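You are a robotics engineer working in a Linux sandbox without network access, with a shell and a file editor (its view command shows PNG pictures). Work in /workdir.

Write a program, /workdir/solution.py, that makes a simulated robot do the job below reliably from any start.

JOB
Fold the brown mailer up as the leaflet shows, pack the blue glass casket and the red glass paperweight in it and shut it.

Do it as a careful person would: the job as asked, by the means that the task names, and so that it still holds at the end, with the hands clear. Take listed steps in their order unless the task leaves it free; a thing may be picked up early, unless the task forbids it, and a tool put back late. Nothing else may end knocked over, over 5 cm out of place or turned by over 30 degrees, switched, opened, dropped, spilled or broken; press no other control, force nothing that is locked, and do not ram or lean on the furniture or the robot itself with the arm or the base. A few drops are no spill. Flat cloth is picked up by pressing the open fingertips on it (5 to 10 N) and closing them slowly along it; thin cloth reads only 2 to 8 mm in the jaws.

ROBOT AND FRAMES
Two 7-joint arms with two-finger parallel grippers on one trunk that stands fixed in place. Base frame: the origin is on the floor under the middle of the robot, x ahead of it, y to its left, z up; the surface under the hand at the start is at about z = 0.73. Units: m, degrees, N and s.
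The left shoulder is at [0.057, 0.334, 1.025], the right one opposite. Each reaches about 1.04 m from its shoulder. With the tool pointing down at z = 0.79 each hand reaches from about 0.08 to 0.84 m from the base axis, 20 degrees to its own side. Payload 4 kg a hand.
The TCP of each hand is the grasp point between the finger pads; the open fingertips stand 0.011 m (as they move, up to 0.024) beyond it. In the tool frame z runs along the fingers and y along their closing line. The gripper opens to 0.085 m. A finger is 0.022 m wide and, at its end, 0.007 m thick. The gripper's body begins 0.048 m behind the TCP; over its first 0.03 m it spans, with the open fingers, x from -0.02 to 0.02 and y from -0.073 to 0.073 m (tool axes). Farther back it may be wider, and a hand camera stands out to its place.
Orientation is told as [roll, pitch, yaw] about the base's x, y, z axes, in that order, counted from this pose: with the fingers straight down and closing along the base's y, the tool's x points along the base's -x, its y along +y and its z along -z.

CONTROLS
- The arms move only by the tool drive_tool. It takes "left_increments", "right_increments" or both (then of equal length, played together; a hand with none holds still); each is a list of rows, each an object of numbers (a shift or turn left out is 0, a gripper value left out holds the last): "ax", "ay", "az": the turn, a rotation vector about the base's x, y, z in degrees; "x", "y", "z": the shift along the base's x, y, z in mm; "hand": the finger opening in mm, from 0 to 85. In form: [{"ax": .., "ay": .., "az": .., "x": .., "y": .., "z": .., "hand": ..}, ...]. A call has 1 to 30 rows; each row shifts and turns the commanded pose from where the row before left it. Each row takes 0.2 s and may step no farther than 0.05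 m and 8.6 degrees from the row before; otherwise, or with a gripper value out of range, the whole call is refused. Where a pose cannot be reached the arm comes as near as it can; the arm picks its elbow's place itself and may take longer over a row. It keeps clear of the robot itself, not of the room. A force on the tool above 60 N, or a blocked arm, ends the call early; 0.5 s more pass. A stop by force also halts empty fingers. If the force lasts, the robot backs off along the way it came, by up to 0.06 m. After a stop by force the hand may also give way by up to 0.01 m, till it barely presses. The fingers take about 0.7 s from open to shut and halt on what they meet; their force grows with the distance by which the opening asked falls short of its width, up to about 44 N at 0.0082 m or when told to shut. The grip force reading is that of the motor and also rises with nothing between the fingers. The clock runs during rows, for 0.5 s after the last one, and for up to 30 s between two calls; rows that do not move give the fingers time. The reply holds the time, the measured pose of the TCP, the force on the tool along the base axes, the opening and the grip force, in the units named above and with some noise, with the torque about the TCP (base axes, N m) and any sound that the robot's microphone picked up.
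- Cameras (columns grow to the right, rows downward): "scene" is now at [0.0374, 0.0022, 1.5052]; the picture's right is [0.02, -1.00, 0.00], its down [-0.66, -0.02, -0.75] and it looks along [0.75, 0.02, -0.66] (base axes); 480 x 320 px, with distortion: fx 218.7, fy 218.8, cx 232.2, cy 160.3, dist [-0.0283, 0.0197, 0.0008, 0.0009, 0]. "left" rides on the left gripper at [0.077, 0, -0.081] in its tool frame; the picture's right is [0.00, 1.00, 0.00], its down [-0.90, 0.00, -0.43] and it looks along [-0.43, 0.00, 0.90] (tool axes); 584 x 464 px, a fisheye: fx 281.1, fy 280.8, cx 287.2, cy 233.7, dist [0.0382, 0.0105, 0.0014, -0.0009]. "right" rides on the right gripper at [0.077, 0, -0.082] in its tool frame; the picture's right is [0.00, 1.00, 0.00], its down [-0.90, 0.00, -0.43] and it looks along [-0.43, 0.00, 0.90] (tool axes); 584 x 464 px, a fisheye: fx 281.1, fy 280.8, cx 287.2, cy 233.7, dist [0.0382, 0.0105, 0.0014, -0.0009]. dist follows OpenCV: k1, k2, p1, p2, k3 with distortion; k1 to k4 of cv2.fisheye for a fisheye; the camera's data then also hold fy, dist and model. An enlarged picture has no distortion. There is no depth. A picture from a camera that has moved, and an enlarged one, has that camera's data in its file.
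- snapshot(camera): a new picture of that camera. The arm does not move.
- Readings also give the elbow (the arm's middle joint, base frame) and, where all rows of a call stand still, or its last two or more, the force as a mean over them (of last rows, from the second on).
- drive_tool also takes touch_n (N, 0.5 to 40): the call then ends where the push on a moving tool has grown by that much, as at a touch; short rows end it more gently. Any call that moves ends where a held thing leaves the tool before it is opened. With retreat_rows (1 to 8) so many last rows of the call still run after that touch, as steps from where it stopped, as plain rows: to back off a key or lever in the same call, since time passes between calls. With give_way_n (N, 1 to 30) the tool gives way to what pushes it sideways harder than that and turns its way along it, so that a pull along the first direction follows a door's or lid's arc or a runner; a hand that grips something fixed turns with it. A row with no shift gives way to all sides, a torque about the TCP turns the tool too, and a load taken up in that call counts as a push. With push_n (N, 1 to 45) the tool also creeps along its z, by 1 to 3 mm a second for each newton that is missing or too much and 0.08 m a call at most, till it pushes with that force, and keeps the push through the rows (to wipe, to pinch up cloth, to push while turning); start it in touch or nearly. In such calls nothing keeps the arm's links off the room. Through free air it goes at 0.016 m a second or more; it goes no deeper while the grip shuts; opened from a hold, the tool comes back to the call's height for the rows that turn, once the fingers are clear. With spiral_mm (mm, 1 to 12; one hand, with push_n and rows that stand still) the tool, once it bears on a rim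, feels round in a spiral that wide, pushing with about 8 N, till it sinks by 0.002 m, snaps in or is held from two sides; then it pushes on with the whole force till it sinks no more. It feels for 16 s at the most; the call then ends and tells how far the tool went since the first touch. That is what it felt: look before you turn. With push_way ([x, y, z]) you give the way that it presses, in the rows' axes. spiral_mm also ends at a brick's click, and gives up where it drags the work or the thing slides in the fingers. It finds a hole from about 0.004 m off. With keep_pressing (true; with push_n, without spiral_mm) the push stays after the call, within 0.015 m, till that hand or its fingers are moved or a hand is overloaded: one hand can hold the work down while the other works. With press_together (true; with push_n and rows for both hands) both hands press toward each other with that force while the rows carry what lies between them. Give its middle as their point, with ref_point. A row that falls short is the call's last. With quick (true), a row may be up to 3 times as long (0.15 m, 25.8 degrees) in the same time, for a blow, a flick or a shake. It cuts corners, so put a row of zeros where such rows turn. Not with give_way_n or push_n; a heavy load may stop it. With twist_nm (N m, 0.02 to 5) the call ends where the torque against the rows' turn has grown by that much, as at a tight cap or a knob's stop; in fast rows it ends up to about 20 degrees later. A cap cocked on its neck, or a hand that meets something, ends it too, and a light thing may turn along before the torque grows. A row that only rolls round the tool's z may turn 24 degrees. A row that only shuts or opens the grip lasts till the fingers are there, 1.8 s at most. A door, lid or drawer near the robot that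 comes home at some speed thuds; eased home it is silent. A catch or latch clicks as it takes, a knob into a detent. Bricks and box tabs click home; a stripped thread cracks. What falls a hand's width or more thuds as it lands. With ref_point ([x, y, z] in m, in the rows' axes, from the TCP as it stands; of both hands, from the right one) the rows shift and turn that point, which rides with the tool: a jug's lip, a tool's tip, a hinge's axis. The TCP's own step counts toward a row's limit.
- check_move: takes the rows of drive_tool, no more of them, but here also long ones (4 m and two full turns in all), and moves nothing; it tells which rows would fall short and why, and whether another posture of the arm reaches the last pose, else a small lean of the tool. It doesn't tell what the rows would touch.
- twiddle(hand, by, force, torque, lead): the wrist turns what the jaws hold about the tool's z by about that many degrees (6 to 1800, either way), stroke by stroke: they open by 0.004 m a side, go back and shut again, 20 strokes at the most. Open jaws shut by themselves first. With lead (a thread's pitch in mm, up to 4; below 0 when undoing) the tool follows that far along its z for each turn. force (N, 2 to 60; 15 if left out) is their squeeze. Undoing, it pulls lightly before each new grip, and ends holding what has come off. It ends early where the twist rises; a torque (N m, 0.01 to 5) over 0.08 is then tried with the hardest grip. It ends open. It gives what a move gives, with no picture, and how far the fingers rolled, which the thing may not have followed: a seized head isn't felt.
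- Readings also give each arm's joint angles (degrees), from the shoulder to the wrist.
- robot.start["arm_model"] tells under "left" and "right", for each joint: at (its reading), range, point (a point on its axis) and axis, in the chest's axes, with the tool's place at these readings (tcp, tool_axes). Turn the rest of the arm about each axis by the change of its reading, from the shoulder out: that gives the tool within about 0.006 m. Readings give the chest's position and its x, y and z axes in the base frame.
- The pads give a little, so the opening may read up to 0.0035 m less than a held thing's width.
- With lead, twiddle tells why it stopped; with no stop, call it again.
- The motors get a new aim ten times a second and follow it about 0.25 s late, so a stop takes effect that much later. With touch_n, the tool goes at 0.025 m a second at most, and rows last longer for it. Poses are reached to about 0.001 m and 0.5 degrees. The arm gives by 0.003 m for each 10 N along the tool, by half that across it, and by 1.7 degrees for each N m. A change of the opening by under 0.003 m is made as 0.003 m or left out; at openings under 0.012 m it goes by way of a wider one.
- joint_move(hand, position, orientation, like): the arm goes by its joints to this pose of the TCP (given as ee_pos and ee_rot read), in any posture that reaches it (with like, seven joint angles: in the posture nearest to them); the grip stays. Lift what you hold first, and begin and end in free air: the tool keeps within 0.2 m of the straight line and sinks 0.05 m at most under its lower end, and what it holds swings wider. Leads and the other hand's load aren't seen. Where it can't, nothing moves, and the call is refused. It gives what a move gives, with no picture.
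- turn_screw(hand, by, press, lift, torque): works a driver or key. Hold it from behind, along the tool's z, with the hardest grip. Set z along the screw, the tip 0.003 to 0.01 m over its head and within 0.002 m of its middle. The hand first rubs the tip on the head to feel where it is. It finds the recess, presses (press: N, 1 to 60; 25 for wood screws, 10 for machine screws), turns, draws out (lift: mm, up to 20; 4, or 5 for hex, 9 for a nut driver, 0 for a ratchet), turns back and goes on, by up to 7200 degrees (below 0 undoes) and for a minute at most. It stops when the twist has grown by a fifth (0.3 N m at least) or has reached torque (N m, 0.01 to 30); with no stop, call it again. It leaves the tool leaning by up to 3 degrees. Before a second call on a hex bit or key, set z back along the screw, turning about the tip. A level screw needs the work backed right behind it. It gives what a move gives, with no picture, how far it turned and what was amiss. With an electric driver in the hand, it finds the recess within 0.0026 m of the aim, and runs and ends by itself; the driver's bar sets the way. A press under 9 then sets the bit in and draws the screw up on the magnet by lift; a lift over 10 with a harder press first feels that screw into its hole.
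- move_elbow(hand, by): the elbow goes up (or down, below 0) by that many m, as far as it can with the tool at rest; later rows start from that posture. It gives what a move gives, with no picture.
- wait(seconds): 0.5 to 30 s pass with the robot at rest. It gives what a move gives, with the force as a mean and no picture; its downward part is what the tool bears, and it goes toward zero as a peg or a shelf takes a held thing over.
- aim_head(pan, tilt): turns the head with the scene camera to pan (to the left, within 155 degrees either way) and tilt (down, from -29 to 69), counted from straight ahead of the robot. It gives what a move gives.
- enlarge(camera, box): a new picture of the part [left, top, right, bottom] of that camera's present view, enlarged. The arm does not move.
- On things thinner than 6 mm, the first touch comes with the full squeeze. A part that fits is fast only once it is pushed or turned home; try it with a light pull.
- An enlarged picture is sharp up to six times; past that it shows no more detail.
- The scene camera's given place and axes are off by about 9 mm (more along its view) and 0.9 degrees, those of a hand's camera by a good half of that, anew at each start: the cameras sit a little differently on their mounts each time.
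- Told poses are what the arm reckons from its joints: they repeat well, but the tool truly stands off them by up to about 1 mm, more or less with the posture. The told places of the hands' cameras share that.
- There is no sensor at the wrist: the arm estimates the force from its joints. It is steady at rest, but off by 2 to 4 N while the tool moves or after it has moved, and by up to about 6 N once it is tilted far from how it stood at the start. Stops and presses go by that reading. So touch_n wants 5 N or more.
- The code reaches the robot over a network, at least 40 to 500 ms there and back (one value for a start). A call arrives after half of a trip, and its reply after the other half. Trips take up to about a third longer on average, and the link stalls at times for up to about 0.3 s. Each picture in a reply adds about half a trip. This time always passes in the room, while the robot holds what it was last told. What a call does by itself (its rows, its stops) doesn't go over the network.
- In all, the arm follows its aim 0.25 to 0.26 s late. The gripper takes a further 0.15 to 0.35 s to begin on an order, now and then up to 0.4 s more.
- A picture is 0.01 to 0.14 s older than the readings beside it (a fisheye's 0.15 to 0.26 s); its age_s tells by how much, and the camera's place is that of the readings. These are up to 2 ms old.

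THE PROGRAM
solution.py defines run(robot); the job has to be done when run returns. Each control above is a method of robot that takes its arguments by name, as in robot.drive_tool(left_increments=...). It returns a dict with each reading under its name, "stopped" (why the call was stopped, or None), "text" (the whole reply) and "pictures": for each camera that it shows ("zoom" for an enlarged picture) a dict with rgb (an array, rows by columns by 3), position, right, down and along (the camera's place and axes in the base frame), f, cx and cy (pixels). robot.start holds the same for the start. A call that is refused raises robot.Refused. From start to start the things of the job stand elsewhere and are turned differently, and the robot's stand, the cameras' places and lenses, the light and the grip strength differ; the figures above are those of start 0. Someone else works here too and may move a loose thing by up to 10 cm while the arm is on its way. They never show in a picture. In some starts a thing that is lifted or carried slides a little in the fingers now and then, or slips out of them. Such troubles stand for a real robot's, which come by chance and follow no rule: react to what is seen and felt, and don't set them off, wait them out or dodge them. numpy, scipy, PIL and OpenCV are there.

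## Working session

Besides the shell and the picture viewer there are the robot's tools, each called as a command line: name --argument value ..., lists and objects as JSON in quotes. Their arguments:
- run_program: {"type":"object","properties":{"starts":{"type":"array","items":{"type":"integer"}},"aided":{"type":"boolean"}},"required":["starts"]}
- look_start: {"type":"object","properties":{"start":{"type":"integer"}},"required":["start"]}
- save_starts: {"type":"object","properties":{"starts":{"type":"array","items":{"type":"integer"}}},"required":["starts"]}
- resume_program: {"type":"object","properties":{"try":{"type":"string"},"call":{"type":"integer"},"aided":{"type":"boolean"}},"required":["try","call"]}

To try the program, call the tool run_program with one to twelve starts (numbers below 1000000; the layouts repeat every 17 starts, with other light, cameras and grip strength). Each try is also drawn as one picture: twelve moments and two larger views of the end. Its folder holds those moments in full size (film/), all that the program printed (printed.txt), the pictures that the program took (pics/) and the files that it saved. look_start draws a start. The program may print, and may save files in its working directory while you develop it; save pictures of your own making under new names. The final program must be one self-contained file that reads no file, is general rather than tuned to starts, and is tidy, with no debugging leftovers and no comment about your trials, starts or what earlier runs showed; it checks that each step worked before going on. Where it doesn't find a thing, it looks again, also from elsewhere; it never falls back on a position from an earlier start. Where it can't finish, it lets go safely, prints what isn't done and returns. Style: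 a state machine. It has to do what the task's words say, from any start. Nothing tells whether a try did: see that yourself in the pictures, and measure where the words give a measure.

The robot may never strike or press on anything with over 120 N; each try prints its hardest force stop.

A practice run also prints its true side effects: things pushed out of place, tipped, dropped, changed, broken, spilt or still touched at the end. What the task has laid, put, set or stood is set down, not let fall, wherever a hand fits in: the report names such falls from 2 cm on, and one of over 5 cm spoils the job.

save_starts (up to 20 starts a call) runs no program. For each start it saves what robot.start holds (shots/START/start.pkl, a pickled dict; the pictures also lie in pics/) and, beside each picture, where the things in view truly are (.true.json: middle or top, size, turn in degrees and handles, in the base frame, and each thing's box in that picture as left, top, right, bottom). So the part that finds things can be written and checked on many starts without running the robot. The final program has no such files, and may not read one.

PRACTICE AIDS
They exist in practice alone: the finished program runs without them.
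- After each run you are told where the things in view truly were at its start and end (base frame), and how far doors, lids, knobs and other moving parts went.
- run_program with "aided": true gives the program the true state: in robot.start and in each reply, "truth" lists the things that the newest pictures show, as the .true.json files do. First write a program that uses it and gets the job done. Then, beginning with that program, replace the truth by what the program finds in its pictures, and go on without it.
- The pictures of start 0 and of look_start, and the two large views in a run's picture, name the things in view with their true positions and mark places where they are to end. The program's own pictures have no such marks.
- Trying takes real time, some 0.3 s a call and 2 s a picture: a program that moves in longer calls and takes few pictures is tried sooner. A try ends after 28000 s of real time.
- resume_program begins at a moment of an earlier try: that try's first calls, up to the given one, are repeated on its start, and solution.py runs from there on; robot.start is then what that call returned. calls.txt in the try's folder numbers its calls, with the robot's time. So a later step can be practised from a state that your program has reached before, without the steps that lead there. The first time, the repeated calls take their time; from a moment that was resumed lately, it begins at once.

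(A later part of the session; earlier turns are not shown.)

```bash
cd /workdir && sed -n 318,402p src/f_job.py; cat src/a_base.py
```

```text
        self.unhold()

    def check_ears(self, side):
        ears = [ear(side, end) for end in WALL]
        angles = self.inspect({**dict.fromkeys(ears, (-19, 85)), "front": (64, 96), "back": (64, 96)})
        require(min(angles[name] for name in ears) > 78 - 9 * self.repeats, "an ear still stands out")

    def square_walls(self):
        """Push the front and back walls upright again, as folding the ears drags them outward."""
        rig = self.rig
        self.hold_inside(LEFT, (0, 0))
        for end in (FRONT, BACK):
            start = behind_wall(end, 66)
            self.approach(RIGHT, start.moved(90, 0, 30))
            rig.move(RIGHT, [start.moved(50, 0, 0), start], 30)
            rig.move(RIGHT, [behind_wall(end, angle) for angle in (80, 88, 94, 94 + 3 * self.repeats)], 5)
            rig.wait(2)
            rig.move(RIGHT, [behind_wall(end, 80), start, start.moved(50, 0, 0), start.moved(90, 0, 30)])
            self.eyes.angles[WALL[end]] = 87
            self.step_aside(RIGHT)
            rig.home(RIGHT)
        self.unhold()

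    def check_walls(self):
        angles = self.inspect({"front": (64, 96), "back": (64, 96)})
        require(min(angles["front"], angles["back"]) > 82, "a wall leans outward")

    def side_bends(self, side):
        """Measure how far a side's outer wall is up and how far its inner wall is bent from that."""
        outer, top, inner = side_folds(side, 0, 0, 0)
        angles = self.eyes.measure(self.eyes.views(side), {outer: (0, 92), top: (-20, 120)})
        return angles[outer], angles[top] + angles.get(inner, 0)

    def lift_side(self, side):
        """Raise a side flap until its outer wall stands, starting the creases of the wall's top."""
        rig = self.rig
        self.hold_inside(-side, (-side * 4, 0))
        self.pry(side, Flap((side * 160, 0), (side, 0), 69, 1))
        stages = [(5, 48, 12, 0), (15, 50, 14, 0), (27, 50, 16, 0), (40, 48, 18, 3), (52, 50, 18, 8),
                  (65, 52, 18, 12), (78, 55, 18, 16), (91, 58, 18, 20), (91, 68, 18, 20)]
        rig.move(side, [under_side(side, *stage) for stage in stages], 10)
        rig.wait(3)
        back = [under_side(side, *stage) for stage in stages[:4:-1] + [(45, 35, 18, 12)]]
        rig.move(side, back + [back[-1].moved(side * 40, 0, 30)])
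        self.eyes.angles.update(side_folds(side, 49, 11, 23))

    def check_side_up(self, side):
        require(self.side_bends(side)[0] > 38, "the side wall stayed down")

    def crease_top(self, side):
        """Break the crease between the outer wall and its top, which the inner wall cannot lever over."""
        rig, self.ridge_gave = self.rig, False
        self.hold_inside(-side, (-side * 4, 0))
        self.approach(side, on_ridge(side, 52, 10, 60, -30))
        rig.move(side, [on_ridge(side, *stage) for stage in ((52, 10, 60, -6), (70, 10, 58, 0), (90, 12, 55, 0))], 8)
        stiffness = 1 if side == RIGHT else 1.3
        stages = (90, 30, 45, 7), (89.5, 50, 30, 11), (88.5, 75, 10, 14), (88, 95, -7, 18)
        rig.move(side, [on_ridge(side, outer, top, lean, (depth + 2 * self.repeats) / stiffness)
                        for outer, top, lean, depth in stages for _ in range(3)], 4, turn=4)
        rig.wait(4)
        pose = on_ridge(side, 88, 90, -4, 0)
        self.ridge_gave = rig.force(side)[2] > 12 and abs(rig.pose(side).tip[2] - pose.tip[2]) < 6
        rig.move(side, [pose, pose.moved(side * 8, 0, 25), pose.moved(side * 35, 0, 75)], 15)
        self.eyes.angles.update(side_folds(side, 52, 53, 24))
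        rig.clicks = 0

    def check_crease(self, side):
        require(self.side_bends(side)[1] > 58 or self.ridge_gave, "the side wall's top is not creased")

    def roll_in(self, side):
        """Take the side between the open fingers and close them, which rolls the inner wall down inside."""
        rig = self.rig
        self.hold_inside(-side, (-side * 4, 0))
        bent = 34 if self.repeats else 0  # a side that has sprung open stays bent farther
        path = [astride_side(side, outer, top, inner + share * bent, 45, 30, 64).moved(side * gap, 0, 0)
                for outer, top, inner, share, gap in ((50, 38, 15, 1, 8), (60, 48, 22, .9, 4), (70, 52, 25, .65, 4),
                                                      (80, 56, 28, .4, 4), (90, 60, 30, .2, 0))]
        self.approach(side, path[0].moved(side * 25, 0, 20))
        rig.move(side, path, 10)
        stages = [(70, 35, 43, 25), (78, 42, 42, 20), (85, 50, 42, 15), (90, 58, 42, 10), (90, 68, 42, 6),
                  (85, 80, 38, 3), (80, 92, 33, 1)]
        for group in (stages[:3], stages[3:5], stages[5:]):
            rig.move(side, [astride_side(side, 90, *stage) for stage in group for _ in range(3)], 6)
        pinch = astride_side(side, 90, 90, 90, 28, 0).moved(side * .5, 0, 0).opened(7)
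        for _ in range(3):
"""Fold a flat mailer into a box, pack two glass things in it and shut it.

Lengths are in mm and angles in degrees. The mailer's frame has its origin on the table under the middle
of the base panel, u toward the right side wall, v toward the lid and z up.
"""
import re
from collections import Counter, namedtuple

import cv2
import numpy as np
from scipy.optimize import least_squares
from scipy.spatial.transform import Rotation

TABLE_Z = 730.0
UP, DOWN = np.array([0, 0, 1.0]), np.array([0, 0, -1.0])
LEFT, RIGHT = -1, 1
FRONT, BACK = -1, 1
HAND = {LEFT: "left", RIGHT: "right"}
SUFFIX = {LEFT: "L", RIGHT: "R"}


class Setback(Exception):
    """A step did not go as it should. It may name an earlier state to go back to."""

    def __init__(self, reason, back_to=None):
        super().__init__(reason)
        self.back_to = back_to


def require(condition, reason, back_to=None):
    if not condition:
        raise Setback(reason, back_to)


# ---------------------------------------------------------------- geometry

def cos_sin(angle):
    return np.cos(np.radians(angle)), np.sin(np.radians(angle))


def wrap(angle):
    return (angle + 180) % 360 - 180


def unit(vector):
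    vector = np.asarray(vector, float)
    return vector / (np.linalg.norm(vector, axis=-1, keepdims=True) + 1e-12)


def turned(vector):
    """Rotation matrix of a rotation vector given in degrees."""
    return cv2.Rodrigues(np.radians(np.asarray(vector, float)))[0]


def about_u(angle):
    return turned([angle, 0, 0])


def about_v(angle):
    return turned([0, angle, 0])


def about_z(angle):
    return turned([0, 0, angle])


def spaced(outline, gap):
    """Points along a closed outline, at most gap apart, and the direction of the outline at each."""
    points, ways = [], []
    for a, b in zip(outline, np.roll(outline, -1, 0)):
        count = int(np.ceil(np.linalg.norm(b - a) / gap))
        points += [a + (b - a) * (i + .5) / count for i in range(count)]
        ways += [unit(b - a)] * count
    return np.array(points), np.array(ways)


def distance(place, other):
    """How far apart two places on the table are, with a degree of heading counted as 3 mm."""
    return np.linalg.norm([*(place[:2] - other[:2]), 3 * wrap(place[2] - other[2])])


class Frame:
    """A place and a heading on the table."""

    def __init__(self, x, y, yaw):
        self.place = np.array([x, y, yaw], float)
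        self.origin = np.array([x, y, TABLE_Z])
        self.axes = about_z(yaw)

    def to_world(self, points):
        return np.asarray(points, float) @ self.axes.T + self.origin

    def from_world(self, points):
        return (np.asarray(points, float) - self.origin) @ self.axes


# ---------------------------------------------------------------- the mailer

CARD_THICKNESS = 3.0


class Panel:
    """A panel of the flat blank, hinged to its parent at a point and lying away from it in a direction."""

    def __init__(self, parent, hinge, away, outline):
        self.parent, self.away = parent, away
        self.hinge = np.r_[hinge, CARD_THICKNESS / 2]
        outline = np.array(outline, float)
        if cv2.contourArea(outline.astype(np.float32), oriented=True) < 0:
            outline = outline[::-1]
        self.corners = np.c_[outline, np.full(len(outline), CARD_THICKNESS / 2)]
        self.rim, self.along = spaced(self.corners, 6)
        self.outward = np.cross(self.along, UP)


def cut_panels():
    def symmetric(half):
        return half + [(-u, v) for u, v in half[::-1]]

    panels = {
        "base": Panel(None, (0, 0), None, symmetric([(88.3, -56.5), (88.3, 56.5)])),
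        "front": Panel("base", (0, -56.5), (0, -1),
                       symmetric([(3, -114), (9, -118), (11, -124.5), (85, -124.5), (85, -56.5)])),
        "back": Panel("base", (0, 56.5), (0, 1), symmetric([(85, 56.5), (85, 124.6)])),
        "lid": Panel("back", (0, 124.6), (0, 1), symmetric([(77, 124.6), (77, 234.4)])),
        "tuck": Panel("lid", (0, 234.4), (0, 1),
                      symmetric([(72, 234.4), (72, 273), (69, 284), (61, 292), (50, 295)])),
    }
    lug = [(85, 58.8), (133, 58.8), (137, 63), (137, 106), (113, 120), (85, 121.5)]
    wing = [(77, 127), (89, 127.5), (100, 131), (113, 141), (125, 155), (135, 172), (135, 207), (77, 227)]
    outer = [(88.3, -56.5), (96, -58), (156.3, -58), (156.3, 58), (96, 58), (88.3, 56.5)]
    top = [(156.3, -54), (163, -54), (163, 54), (156.3, 54)]
    inner = [(163, 53.5), (229, 51), (229, 41), (231.5, 39), (231.5, 21), (229, 19)]
    inner += [(u, -v) for u, v in inner[::-1]]
    for side, x in SUFFIX.items():
        for name, parent, hinge, outline in (
                ("back ear", "back", 85, lug), ("front ear", "front", 85, [(u, -v) for u, v in lug]),
                ("wing", "lid", 77, wing), ("outer", "base", 88.3, outer),
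                ("top", "outer" + x, 156.3, top), ("inner", "top" + x, 163, inner)):
            panels[name + x] = Panel(parent, (side * hinge, 0), (side, 0), [(side * u, v) for u, v in outline])
    return panels


PANELS = cut_panels()
WALL = {FRONT: "front", BACK: "back"}


def folded(angles):
    """For each panel, the rotation and shift that take it from the flat blank to its place at these folds."""
    places = {"base": (np.eye(3), np.zeros(3))}
    for name, panel in PANELS.items():
        if panel.parent:
            fold = turned(np.array([panel.away[1], -panel.away[0], 0.0]) * angles.get(name, 0))
            axes, shift = places[panel.parent]
            places[name] = axes @ fold, axes @ (panel.hinge - fold @ panel.hinge) + shift
    return places


def on_panel(name, point, angles):
    """Where a point of the flat panel comes to lie, and the panel's axes there."""
    axes, shift = folded(angles)[name]
    return axes @ np.asarray(point, float) + shift, axes


RIM = np.vstack([panel.rim for panel in PANELS.values()])
RIM_ALONG = np.vstack([panel.along for panel in PANELS.values()])
RIM_OUTWARD = np.vstack([panel.outward for panel in PANELS.values()])
RIM_PANEL = np.concatenate([[i] * len(panel.rim) for i, panel in enumerate(PANELS.values())])


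def rim_at(frame, angles, offset=0.0):
    """The rim points of all panels in the base frame; offset moves them within the flat blank first."""
    axes, shifts = (np.array(x)[RIM_PANEL] for x in zip(*folded(angles).values()))
    return frame.to_world(np.einsum("nij,nj->ni", axes, RIM + offset) + shifts)
```

```bash
cd /workdir && cat src/b_view.py src/d_eyes.py
```

```text
# ---------------------------------------------------------------- pictures

def largest_hull(mask):
    """The convex hull of a mask's large parts."""
    mask = cv2.morphologyEx(mask.astype(np.uint8), cv2.MORPH_OPEN, np.ones((5, 5)))
    count, labels, stats, _ = cv2.connectedComponentsWithStats(mask)
    if count > 1:
        areas = stats[1:, cv2.CC_STAT_AREA]
        large = np.isin(labels, 1 + np.flatnonzero(areas > .1 * areas.max()))
        mask = cv2.fillConvexPoly(np.zeros_like(mask), cv2.convexHull(cv2.findNonZero(large.astype(np.uint8))), 1)
    return mask > 0


class View:
    """A picture with its camera, and where it shows card, bare table and the floor beyond the table's edge."""

    def __init__(self, camera, picture, mounts, casts):
        self.camera, self.mounts = camera, mounts
        self.position = np.array(picture["position"]) * 1000
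        self.axes = np.array([picture["right"], picture["down"], picture["along"]])
        self.focus = np.array([picture["f"], picture.get("fy", picture["f"])])
        self.centre = np.array([picture["cx"], picture["cy"]])
        self.model, self.dist = picture.get("model"), picture.get("dist")
        self.rgb = cv2.GaussianBlur(picture["rgb"].astype(np.float32), (0, 0), .8)
        self.light = np.log(self.rgb + 4)
        red, blue = self.light[..., 0] - self.light[..., 1], self.light[..., 2] - self.light[..., 1]
        self.lit = self.rgb.max(2) > 28
        if camera not in casts:
            casts[camera] = self.table_colour(red, blue)
        self.red, self.blue = red - casts[camera][0], blue - casts[camera][1]
        self.table = self.lit & (abs(self.red) < .15) & (abs(self.blue) < .11)
        self.top = largest_hull(self.table)
        shade = self.light[..., 1] - np.median(self.light[..., 1][self.table]) if self.top.any() else 0
        beyond = ~self.top & (camera != "scene")  # the head looks under the table, where much is as brown as card
        self.card = (self.lit & (self.red > .22) & (self.red < .9) & (self.blue < -.03)
                     & (self.top | beyond & (shade > -.1)))
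        self.ground = self.table | beyond & (self.blue > .03) & (shade > -1)
        self.vote = self.card.astype(np.float32) - self.ground

    def table_colour(self, red, blue):
        """The table's colour as this camera shows it: the greenest that is common in front of the robot."""
        plan = TableMap(self, 8, corner=(400, -300), size=(600, 1000))
        colours = np.dstack([plan.of(red), plan.of(blue)])[plan.of(self.rgb[..., 1]) > 40]
        require(len(colours) > 100, "the table is not in view")
        near = colours.max(1) <= np.percentile(colours.max(1), 12)
        for _ in range(4):
            colour = np.median(colours[near], axis=0)
            near = abs(colours - colour).max(1) < .1
        return colour

    def eye(self):
        """Where the camera stands, allowing for how it sits on its mount."""
        mount = self.mounts[self.camera]
        return self.position - mount[:3] @ turned(mount[3:]) @ self.axes

    def project(self, points):
        """Pixels of points in the base frame."""
        mount = self.mounts[self.camera]
        d = (points - self.position) @ (turned(mount[3:]) @ self.axes).T + mount[:3]
        radius = np.hypot(d[..., 0], d[..., 1]) + 1e-9
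        if self.model == "fisheye":
            angle = np.minimum(np.arctan2(radius, d[..., 2]), 1.5)
            xy = d[..., :2] * (angle * np.polyval([*self.dist[::-1], 1], angle ** 2) / radius)[..., None]
        else:
            xy = d[..., :2] / np.maximum(d[..., 2:], radius[..., None] / 2)
            if self.dist is not None:
                k1, k2, p1, p2, k3 = self.dist
                x, y, r2 = xy[..., 0], xy[..., 1], (xy ** 2).sum(-1)
                skew = np.stack([2 * p1 * x * y + p2 * (r2 + 2 * x * x), p1 * (r2 + 2 * y * y) + 2 * p2 * x * y], -1)
                xy = xy * np.polyval([k3, k2, k1, 1], r2)[..., None] + skew
        return xy * self.focus + self.centre

    @staticmethod
    def sample(image, pixels):
        pixels = pixels.astype(np.float32)
        return cv2.remap(image.astype(np.float32), pixels[..., 0], pixels[..., 1], cv2.INTER_LINEAR)

    def silhouette(self, frame, angles):
        mask = np.zeros(self.card.shape, np.uint8)
        for face in (-1, 1):
            pixels = self.project(rim_at(frame, angles, UP * face * CARD_THICKNESS / 2))
            for i in range(len(PANELS)):
                cv2.fillPoly(mask, [np.round(pixels[RIM_PANEL == i] * 16).astype(np.int32)], 1, shift=4)
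        return mask

    def overlap(self, frame, angles):
        """Card less bare ground inside the mailer's silhouette, in square mm at the mailer's distance."""
        scale = np.linalg.norm(frame.origin - self.position) / self.focus[0]
        return float(self.vote[self.silhouette(frame, angles) > 0].sum()) * scale ** 2

    def rim_pixels(self, frame, angles):
        """For each rim point: its pixel, the outward normal there and half the rim's width in pixels."""
        pixels = self.project(rim_at(frame, angles))
        along, outward, across = (self.project(rim_at(frame, angles, way)) - pixels
                                  for way in (RIM_ALONG, RIM_OUTWARD, UP * CARD_THICKNESS / 2))
        normals = unit(along[:, ::-1] * [1, -1])
        normals *= np.where((normals * outward).sum(1) < 0, -1, 1)[:, None]
        return pixels, normals, abs((normals * across).sum(1))

    def edges(self, frame, angles, reach):
        """Match the silhouette to card-against-ground edges within reach pixels.

        Gives the matched rim points, their normals, where along these they were seen, and how many other
        points of the silhouette the picture contradicts.
        """
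        pixels, normals, half = self.rim_pixels(frame, angles)
        pixels = pixels + normals * half[:, None]
        mask = self.silhouette(frame, angles)
        free = self.sample(mask, pixels[:, None] + normals[:, None] * np.array([2.5, 5])[:, None]).max(1) < .2
        steps = np.arange(-reach - 3, reach + 3.1, .5)
        line = pixels[:, None] + normals[:, None] * steps[:, None]
        brown = np.minimum(self.red - .2, 1.5 * (.01 - self.blue))
        brown, card, ground, table = (self.sample(image, line) for image in (brown, self.card, self.ground, self.table))
        crossing = (brown[:, 6:-7] > 0) & (brown[:, 7:-6] <= 0) & (card[:, 2:-11] > .5) & (ground[:, 12:-1] > .5)
        best = np.where(crossing, abs(steps[6:-7]), np.inf).argmin(1)
        found = free & crossing.any(1)
        i = np.flatnonzero(found)
        before, after = brown[i, best[i] + 6], brown[i, best[i] + 7]
        offset = steps[best[i] + 6] + .5 * before / (before - after) - half[i]
        middle = len(steps) // 2
        lacking = (table[:, middle - 5] > .5) & (table[:, middle] > .5)
        beyond = self.sample(self.table, pixels[:, None] + normals[:, None] * np.arange(6, 41, 4)[:, None])
        wrong = free & ~found & (lacking | (card[:, middle + 6] > .5) & (beyond.max(1) > .9))
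        return i, normals[i], (pixels[i] * normals[i]).sum(1) + offset, int(wrong.sum())


Fit = namedtuple("Fit", "frame angles points share")


def fit_mailer(views, frame, angles, free=(), calibrate=False):
    """Fit the mailer's place, the named folds and, if asked, the cameras' mounts to the pictures' edges.

    Gives the frame, the folds, the number of edge points that agree and their share of all that tell.
    """
    cameras = sorted({view.camera for view in views}) if calibrate else []
    mounts = views[0].mounts
    prior = np.r_[frame.place, [angles.get(name, 0) for name in free], np.zeros(6 * len(cameras))]
    spread = np.r_[20, 20, 5, [4] * len(free), [6, 6, 6, .6, .6, .6] * len(cameras)]

    def unpack(x):
        mounts.update(zip(cameras, x[3 + len(free):].reshape(-1, 6).copy()))
        return Frame(*x[:3]), {**angles, **dict(zip(free, x[3:]))}

    def misfit(x):
        rim = rim_at(*unpack(x))
        errors = [(view.project(rim[i]) * normals).sum(1) - seen for view, (i, normals, seen, _) in zip(views, matches)]
        return np.concatenate(errors + [(x - prior) / spread])

    x = np.r_[prior[:3 + len(free)], np.ravel([mounts[camera] for camera in cameras])]
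    for reach in (18, 12, 8, 5, 3) if calibrate else (9, 5, 3):
        matches = [view.edges(*unpack(x), reach) for view in views]
        x = least_squares(misfit, x, loss="cauchy", f_scale=reach / 4, x_scale=spread, max_nfev=8).x
    errors = misfit(x)[:-len(x)]
    agree = int((abs(errors) < 2).sum())
    return Fit(*unpack(x), agree, agree / (len(errors) + sum(match[3] for match in matches) + 1))


class TableMap:
    """A picture laid out on a level plane, as a grid over the base frame's x and y."""

    def __init__(self, view, cell, height=0.0, corner=(150, -650), size=(1000, 1450)):
        self.view, self.cell, self.corner = view, cell, np.array(corner, float)
        self.x, self.y = np.mgrid[0:size[0]:cell, 0:size[1]:cell] + self.corner[:, None, None]
        self.pixels = view.project(np.dstack([self.x, self.y, np.full(self.x.shape, TABLE_Z + height)]))

    def of(self, image):
        return self.view.sample(image, self.pixels)


def find_blank(view):
    """The frame at which the flat blank, with bare table around it, best matches the picture."""
    plan, half = TableMap(view, 8), 42
    vote = cv2.copyMakeBorder(plan.of(view.vote), *[half] * 4, cv2.BORDER_CONSTANT)
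    results = []
    for yaw in range(-180, 180, 4):
        mask = np.zeros((2 * half + 1,) * 2, np.uint8)
        for panel in PANELS.values():
            cells = (panel.corners @ about_z(yaw).T)[:, 1::-1] / plan.cell + half
            cv2.fillPoly(mask, [np.round(cells * 16).astype(np.int32)], 1, shift=4)
        ring = cv2.dilate(mask, np.ones((7, 7), np.uint8)) - mask
        pattern = (mask / mask.sum() - ring / ring.sum()).astype(np.float32)
        _, score, _, (column, row) = cv2.minMaxLoc(cv2.matchTemplate(vote, pattern, cv2.TM_CCORR))
        results.append((score, plan.x[row, column], plan.y[row, column], yaw))
    score, *place = max(results)
    return Frame(*place) if score > 1 else None


# ---------------------------------------------------------------- looking

# berth: where along the box the thing is to lie; limit: how far to the right it may reach there
Thing = namedtuple("Thing", "name width length height berth limit")
CASKET = Thing("blue glass casket", 54, 86, 24, -38, 6)
PAPERWEIGHT = Thing("red glass paperweight", 53, 60, 21, 35, 78)
BOARD_HEIGHT = 10.0


def coloured(view, thing):
    """Where a picture shows the thing's glass."""
    if thing is CASKET:
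        return view.lit & (view.blue - view.red > .35) & (view.blue > .05)
    return view.lit & (view.red > .85) & (view.blue > 0)


def spot_thing(view, thing):
    """Roughly where the thing's colour lies on the green table, or None."""
    plan = TableMap(view, 4, BOARD_HEIGHT + thing.height)
    mask = np.uint8(plan.of(coloured(view, thing) & view.top) > .3)
    count, labels, stats, _ = cv2.connectedComponentsWithStats(cv2.dilate(mask, np.ones((7, 7))))
    if count < 2:
        return None
    cells = (labels == 1 + stats[1:, cv2.CC_STAT_AREA].argmax()) & (mask > 0)
    return np.array([plan.x[cells].mean(), plan.y[cells].mean()]) if cells.sum() > 12 else None


def fit_thing(view, thing, near):
    """Find the thing's white rim and its glass in the level plane through a point, around that point.

    Gives the match's score, the middle of the thing's top and the heading across its width.
    """
    plan, size = TableMap(view, 1, near[2] - TABLE_Z, near[:2] - 120, (241, 241)), 56
    white = plan.of(view.light.min(2))
    glass = cv2.morphologyEx(plan.of(coloured(view, thing)), cv2.MORPH_CLOSE,
                             cv2.getStructuringElement(cv2.MORPH_ELLIPSE, (35, 35)))
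    x, y = np.mgrid[-size:size + 1, -size:size + 1]
    results = []
    for yaw in range(0, 180, 2):
        c, s = cos_sin(yaw)
        across, along = abs(x * c + y * s), abs(y * c - x * s)
        depth = np.minimum(thing.width / 2 - across, thing.length / 2 - along)
        inset = depth if thing is CASKET else np.minimum(depth, thing.width / 2 - across / 2 - along * .866)
        rim, inside, outside, core, ring = (np.float32(band / band.sum()) for band in (
            np.clip(1.9 - abs(depth - 2.6), 0, 1), abs(depth - 7) < 1.5, abs(depth + 1.5) < 1.5,
            inset > 5.5, abs(inset) < 3))
        contrast = cv2.matchTemplate(white, rim - (inside + outside) / 2, cv2.TM_CCORR)
        shape = cv2.matchTemplate(glass, core - ring, cv2.TM_CCORR)
        _, score, _, (column, row) = cv2.minMaxLoc(contrast * np.maximum(shape, 0) ** 2)
        results.append((score, plan.x[row + size, column + size], plan.y[row + size, column + size], yaw))
    score, x, y, yaw = max(results)
    return score, np.array([x, y, near[2]]), yaw


def meeting(eyes, points):
    """Where two sight lines come nearest to each other, and how far apart they pass there."""
    ways = np.subtract(points, eyes)
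    lengths = np.linalg.lstsq(np.c_[ways[0], -ways[1]], eyes[1] - eyes[0], rcond=None)[0]
    ends = eyes + ways * lengths[:, None]
    return ends.mean(0), np.linalg.norm(ends[0] - ends[1])


class Eyes:
    """The three cameras, and what they have shown of the mailer's place and folds."""

    def __init__(self, rig):
        self.rig = rig
        self.mounts = {camera: np.zeros(6) for camera in ("scene", *HAND.values())}
        self.casts, self.angles = {}, {}
        self.wide, self.calibrated_at = None, np.zeros(3)

    def snapshot(self, camera):
        return View(camera, self.rig.call("snapshot", camera=camera)["pictures"][camera], self.mounts, self.casts)

    def overview(self):
        self.wide = self.snapshot("scene")
        return self.wide

    def close_up(self, points=None):
        """An enlarged scene picture of some points, or of the mailer."""
        pixels = self.wide.project(rim_at(self.rig.frame, self.angles) if points is None else points)
        rows, columns = self.wide.card.shape
        half = np.array([1.5, 1]) * min(rows / 2 - 1, (np.ptp(pixels, axis=0) / [3, 2]).max() + 14)
        middle = np.clip((pixels.min(0) + pixels.max(0)) / 2, half, [columns, rows] - half)
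        reply = self.rig.call("enlarge", camera="scene", box=[int(x) for x in np.r_[middle - half, middle + half]])
        return View("scene", reply["pictures"]["zoom"], self.mounts, self.casts)

    def hand_view(self, side):
        self.rig.wait(.5)
        return self.snapshot(HAND[side])

    def view_from_above(self, side, point, spin=0, height=250, least=8):
        """Bring a hand's camera over a point in the base frame, turned by spin from facing away from the robot."""
        fingers = reaching(side, point, height + TIP_TO_WRIST, least)
        axes = tool_axes(fingers, about_z(spin) @ unit((point - SHOULDER[side]) * [1, 1, 0]))
        tcp = point - fingers * height - axes[:, 0] * 60
        self.rig.fly(side, self.rig.pose_of(tcp, axes, self.rig.asked[side]))
        return self.hand_view(side)

    def look_round(self):
        """Pictures of the table from the head, turned several ways, and then from either hand."""
        for pan, tilt in ((8, 52), (30, 52), (-15, 52), (8, 44)):
            self.rig.call("aim_head", pan=pan, tilt=tilt)
            self.casts = {}
            yield self.overview()
        for side in HAND:
            view = self.view_from_above(side, np.array([520, -side * 150, TABLE_Z]), height=330)
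            self.rig.home(side)
            yield view

    def find_mailer(self):
        frame = next(filter(None, map(find_blank, self.look_round())), None)
        require(frame, "the flat mailer is not in view")
        self.rig.frame, self.angles = frame, {}

    def calibrate(self):
        """Use the flat blank's outline, seen from several sides, to correct the cameras' mounts."""
        rig, views, self.calibrated_at = self.rig, [], np.zeros(3)
        middle = rig.frame.to_world([0, 50, 0])
        for side in HAND:
            for x, y, spin, height in ((-20, -120, -75, 240), (50, 0, 0, 170), (-20, 120, 75, 240))[::side]:
                views.append(self.view_from_above(side, middle + [x, y, 0], spin, height))
            rig.home(side)
        views.append(self.overview())
        rig.frame = fit_mailer(views, find_blank(views[0]) or rig.frame, {}, calibrate=True).frame
        views.append(self.close_up())
        rig.frame = fit_mailer(views, rig.frame, {}, calibrate=True).frame
        matches = [view.edges(rig.frame, {}, 2) for view in views]
        if any(len(points) < 40 or wrong > .2 * len(points) for points, _, _, wrong in matches):
            self.mounts.update({camera: np.zeros(6) for camera in self.mounts})
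            raise Setback("the pictures of the mailer do not agree")
        self.calibrated_at = rig.frame.place

    def search(self, views):
        """Find the mailer again by its silhouette when it is no longer where it was."""
        def score(place):
            return sum(view.overlap(Frame(*place), self.angles) for view in views)

        def climb(place):
            for step in (24, 12, 6, 3):
                for _ in range(8):
                    nearby = [place] + [place + way * [step, step, step / 3] for way in np.r_[np.eye(3), -np.eye(3)]]
                    place = max(nearby, key=score)
                    if place is nearby[0]:
                        break
            return place

        grid = self.rig.frame.place + np.mgrid[-120:121:40, -120:121:40, 0:1].reshape(3, -1).T
        return Frame(*max((climb(max(grid + [0, 0, turn], key=score)) for turn in (0, -28, 28)), key=score))

    def settle(self, views, free=()):
        """Update the mailer's place, the named folds and the lean of a free-standing back wall from pictures."""
        if self.angles.get("back", 0) > 30 and self.angles.get("outerR", 0) < 88 and "back" not in free:
            free = (*free, "back")
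        fit = fit_mailer(views, self.rig.frame, self.angles, free)
        if fit.points < 40 or fit.share < .8:
            views = views + [self.overview()]
            again = fit_mailer(views, self.search(views), self.angles, free)
            fit = max(fit, again, key=lambda fit: fit.share * min(fit.points, 40))
        require(fit.points >= 20 and fit.share > .5, "the mailer is not where it is looked for")
        self.rig.frame, self.angles = fit.frame, fit.angles

    def views(self, *sides):
        return [self.hand_view(side) for side in sides] + [self.close_up()]

    def track(self, *sides):
        self.settle(self.views(*sides))

    def measure(self, views, spans):
        """Find folds anew, each within a span of angles, and give all folds."""
        def best(name, low, high):
            def score(angle):
                overlap = sum(view.overlap(self.rig.frame, {**self.angles, name: angle}) for view in views)
                return overlap - 2 * abs(angle - expected.get(name, 0))

            return max(range(low, high + 1, 4), key=score)

        expected = dict(self.angles)
        for _ in range(3):
            before = self.rig.frame.place
            for name in list(spans) * min(2, len(spans)):
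                self.angles[name] = best(name, *spans[name])
            self.settle(views, tuple(spans))
            if np.linalg.norm(self.rig.frame.place - before) < 10:
                break
        return self.angles

    def find_thing(self, thing):
        """Roughly where the thing's top is, from the head or, failing that, from the right hand."""
        spot = spot_thing(self.overview(), thing)
        if spot is None:
            self.rig.rise(RIGHT)
            self.rig.home(RIGHT)
            spot = spot_thing(self.overview(), thing)
        for point in ((560, -160, TABLE_Z), self.rig.frame.to_world([60, -60, 0]), (680, -300, TABLE_Z)):
            if spot is None:
                spot = spot_thing(self.view_from_above(RIGHT, np.array(point), height=300), thing)
        require(spot is not None, f"the {thing.name} is not in view")
        return np.r_[spot, TABLE_Z + BOARD_HEIGHT + thing.height]

    def locate_thing(self, thing):
        """The middle of the thing's top and its heading, where the sight lines of two close views meet."""
        top = self.find_thing(thing)
        self.rig.rise(RIGHT, 150)
        views = []
        for spin in (-25, 25):
            views.append(self.view_from_above(RIGHT, top + about_z(spin) @ [0, spin, 0], spin, 120))
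            score, top, _ = fit_thing(views[-1], thing, top)
            require(score > .08, f"the {thing.name} is not where it was seen")
        for _ in range(2):
            fits = [fit_thing(view, thing, top) for view in views]
            top, gap = meeting([view.eye() for view in views], [fit[1] for fit in fits])
        require(gap < 4 and -10 < top[2] - TABLE_Z - thing.height < 40, f"the {thing.name} has moved")
        return top, fits[-1][2]


class Layout:
    """The free part of the table around the flat blank, from the scene camera."""

    def __init__(self, view, frame):
        self.plan = plan = TableMap(view, 5)
        blank = cv2.dilate(np.uint8(plan.of(view.silhouette(frame, {})) > 0), np.ones((5, 5))) > 0
        bare = cv2.morphologyEx(np.uint8(plan.of(view.table) > .5), cv2.MORPH_OPEN, np.ones((5, 5))) > 0
        columns = bare.any(0) & (abs(plan.y[0] - frame.place[1]) < 400)
        self.edge = np.percentile(plan.x[bare.argmax(0)[columns], 0], 35)
        taken = np.uint8(~bare & ~blank & (plan.x > self.edge + 25))
        taken &= cv2.dilate(cv2.erode(taken, np.ones((7, 7))), np.ones((19, 19)))
        outside, inside = (cv2.distanceTransform(mask, cv2.DIST_L2, 5) for mask in (1 - taken, taken))
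        self.room = (outside - inside) * plan.cell
        self.goal = self.best_place()

    def crowding(self, place, outline, margin):
        """By how much the outline, laid at a place, comes nearer than margin to other things."""
        cells = (Frame(*place).to_world(outline)[:, :2] - self.plan.corner) / self.plan.cell
        rows, columns = np.clip(cells.round().astype(int), 0, np.array(self.room.shape) - 1).T
        return np.maximum(0, margin - self.room[rows, columns]).max()

    def unfitness(self, place):
        """Zero where the blank can be folded: square to the robot, within reach and with room for the hands."""
        x, y, yaw = place
        sides = np.array([(u * side, v, 0) for u in (245, 262) for v in range(-30, 31, 10) for side in HAND])
        reach = 2 * max(0, 450 + .2 * (y - 200) - x, 195 - y) + max(0, x - 510, x + .8 * (y - 200) - 525)
        return (3 * self.crowding(place, np.r_[RIM, sides], 12) + 3 * max(0, self.edge + 45 - x) + reach
                + 5 * max(0, abs(wrap(yaw + 87)) - 3))

    def best_place(self):
        def cost(place):
            nearby = [place + shift for shift in ((10, 10, 0), (-10, -10, 0), (10, -10, 0), (-10, 10, 0))]
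            return sum(map(self.unfitness, nearby)) + .1 * np.linalg.norm(place[:2] - [480, 200])

        return min(np.mgrid[400:601:10, 150:351:10, -87:-86].reshape(3, -1).T, key=cost)

    def suits(self, place, slack):
        return distance(place, self.goal) < slack / 2 or self.unfitness(place) < self.unfitness(self.goal) + slack

    def packing_place(self):
        """A place for the folded box, toward the middle of the robot as far as there is room."""
        x = max(475, self.edge + 65)
        place = np.array([x, 130, np.interp(x, [480, 530], [-83, -87])])
        while self.crowding(place, PANELS["base"].rim, 110) > 0 and place[1] < self.goal[1]:
            place[1] += 10
        return place

    def way(self, start):
        """Places from start to the goal, turning about the blank's middle and swerving round other things."""
        middle, goal, left = np.array([0, 60, 0]), self.goal, distance(start, self.goal)
        if left < 25:  # aim beyond the goal by the play of the fingertips in the notches
            goal = goal + (goal - start) * 11 / max(left, 11)
        a, b = (Frame(*place).to_world(middle)[:2] for place in (start, goal))
        turn = wrap(goal[2] - start[2])

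        def path(swerve):
            places = []
            for t in np.linspace(0, 1, 21):
                yaw = start[2] + turn * t
                centre = a + (b - a) * t + swerve * min(1, 5 * t, 5 - 5 * t)
                places.append(np.r_[centre - (about_z(yaw) @ middle)[:2], yaw])
            return places

        def cost(swerve):
            return .1 * np.linalg.norm(swerve) + sum(
                self.crowding(place, RIM[::2], 25) + max(0, self.edge + 110 - Frame(*place).to_world(middle)[0])
                for place in path(swerve))

        return path(min(np.mgrid[-60:61:20, -60:121:20].reshape(2, -1).T, key=cost))
```

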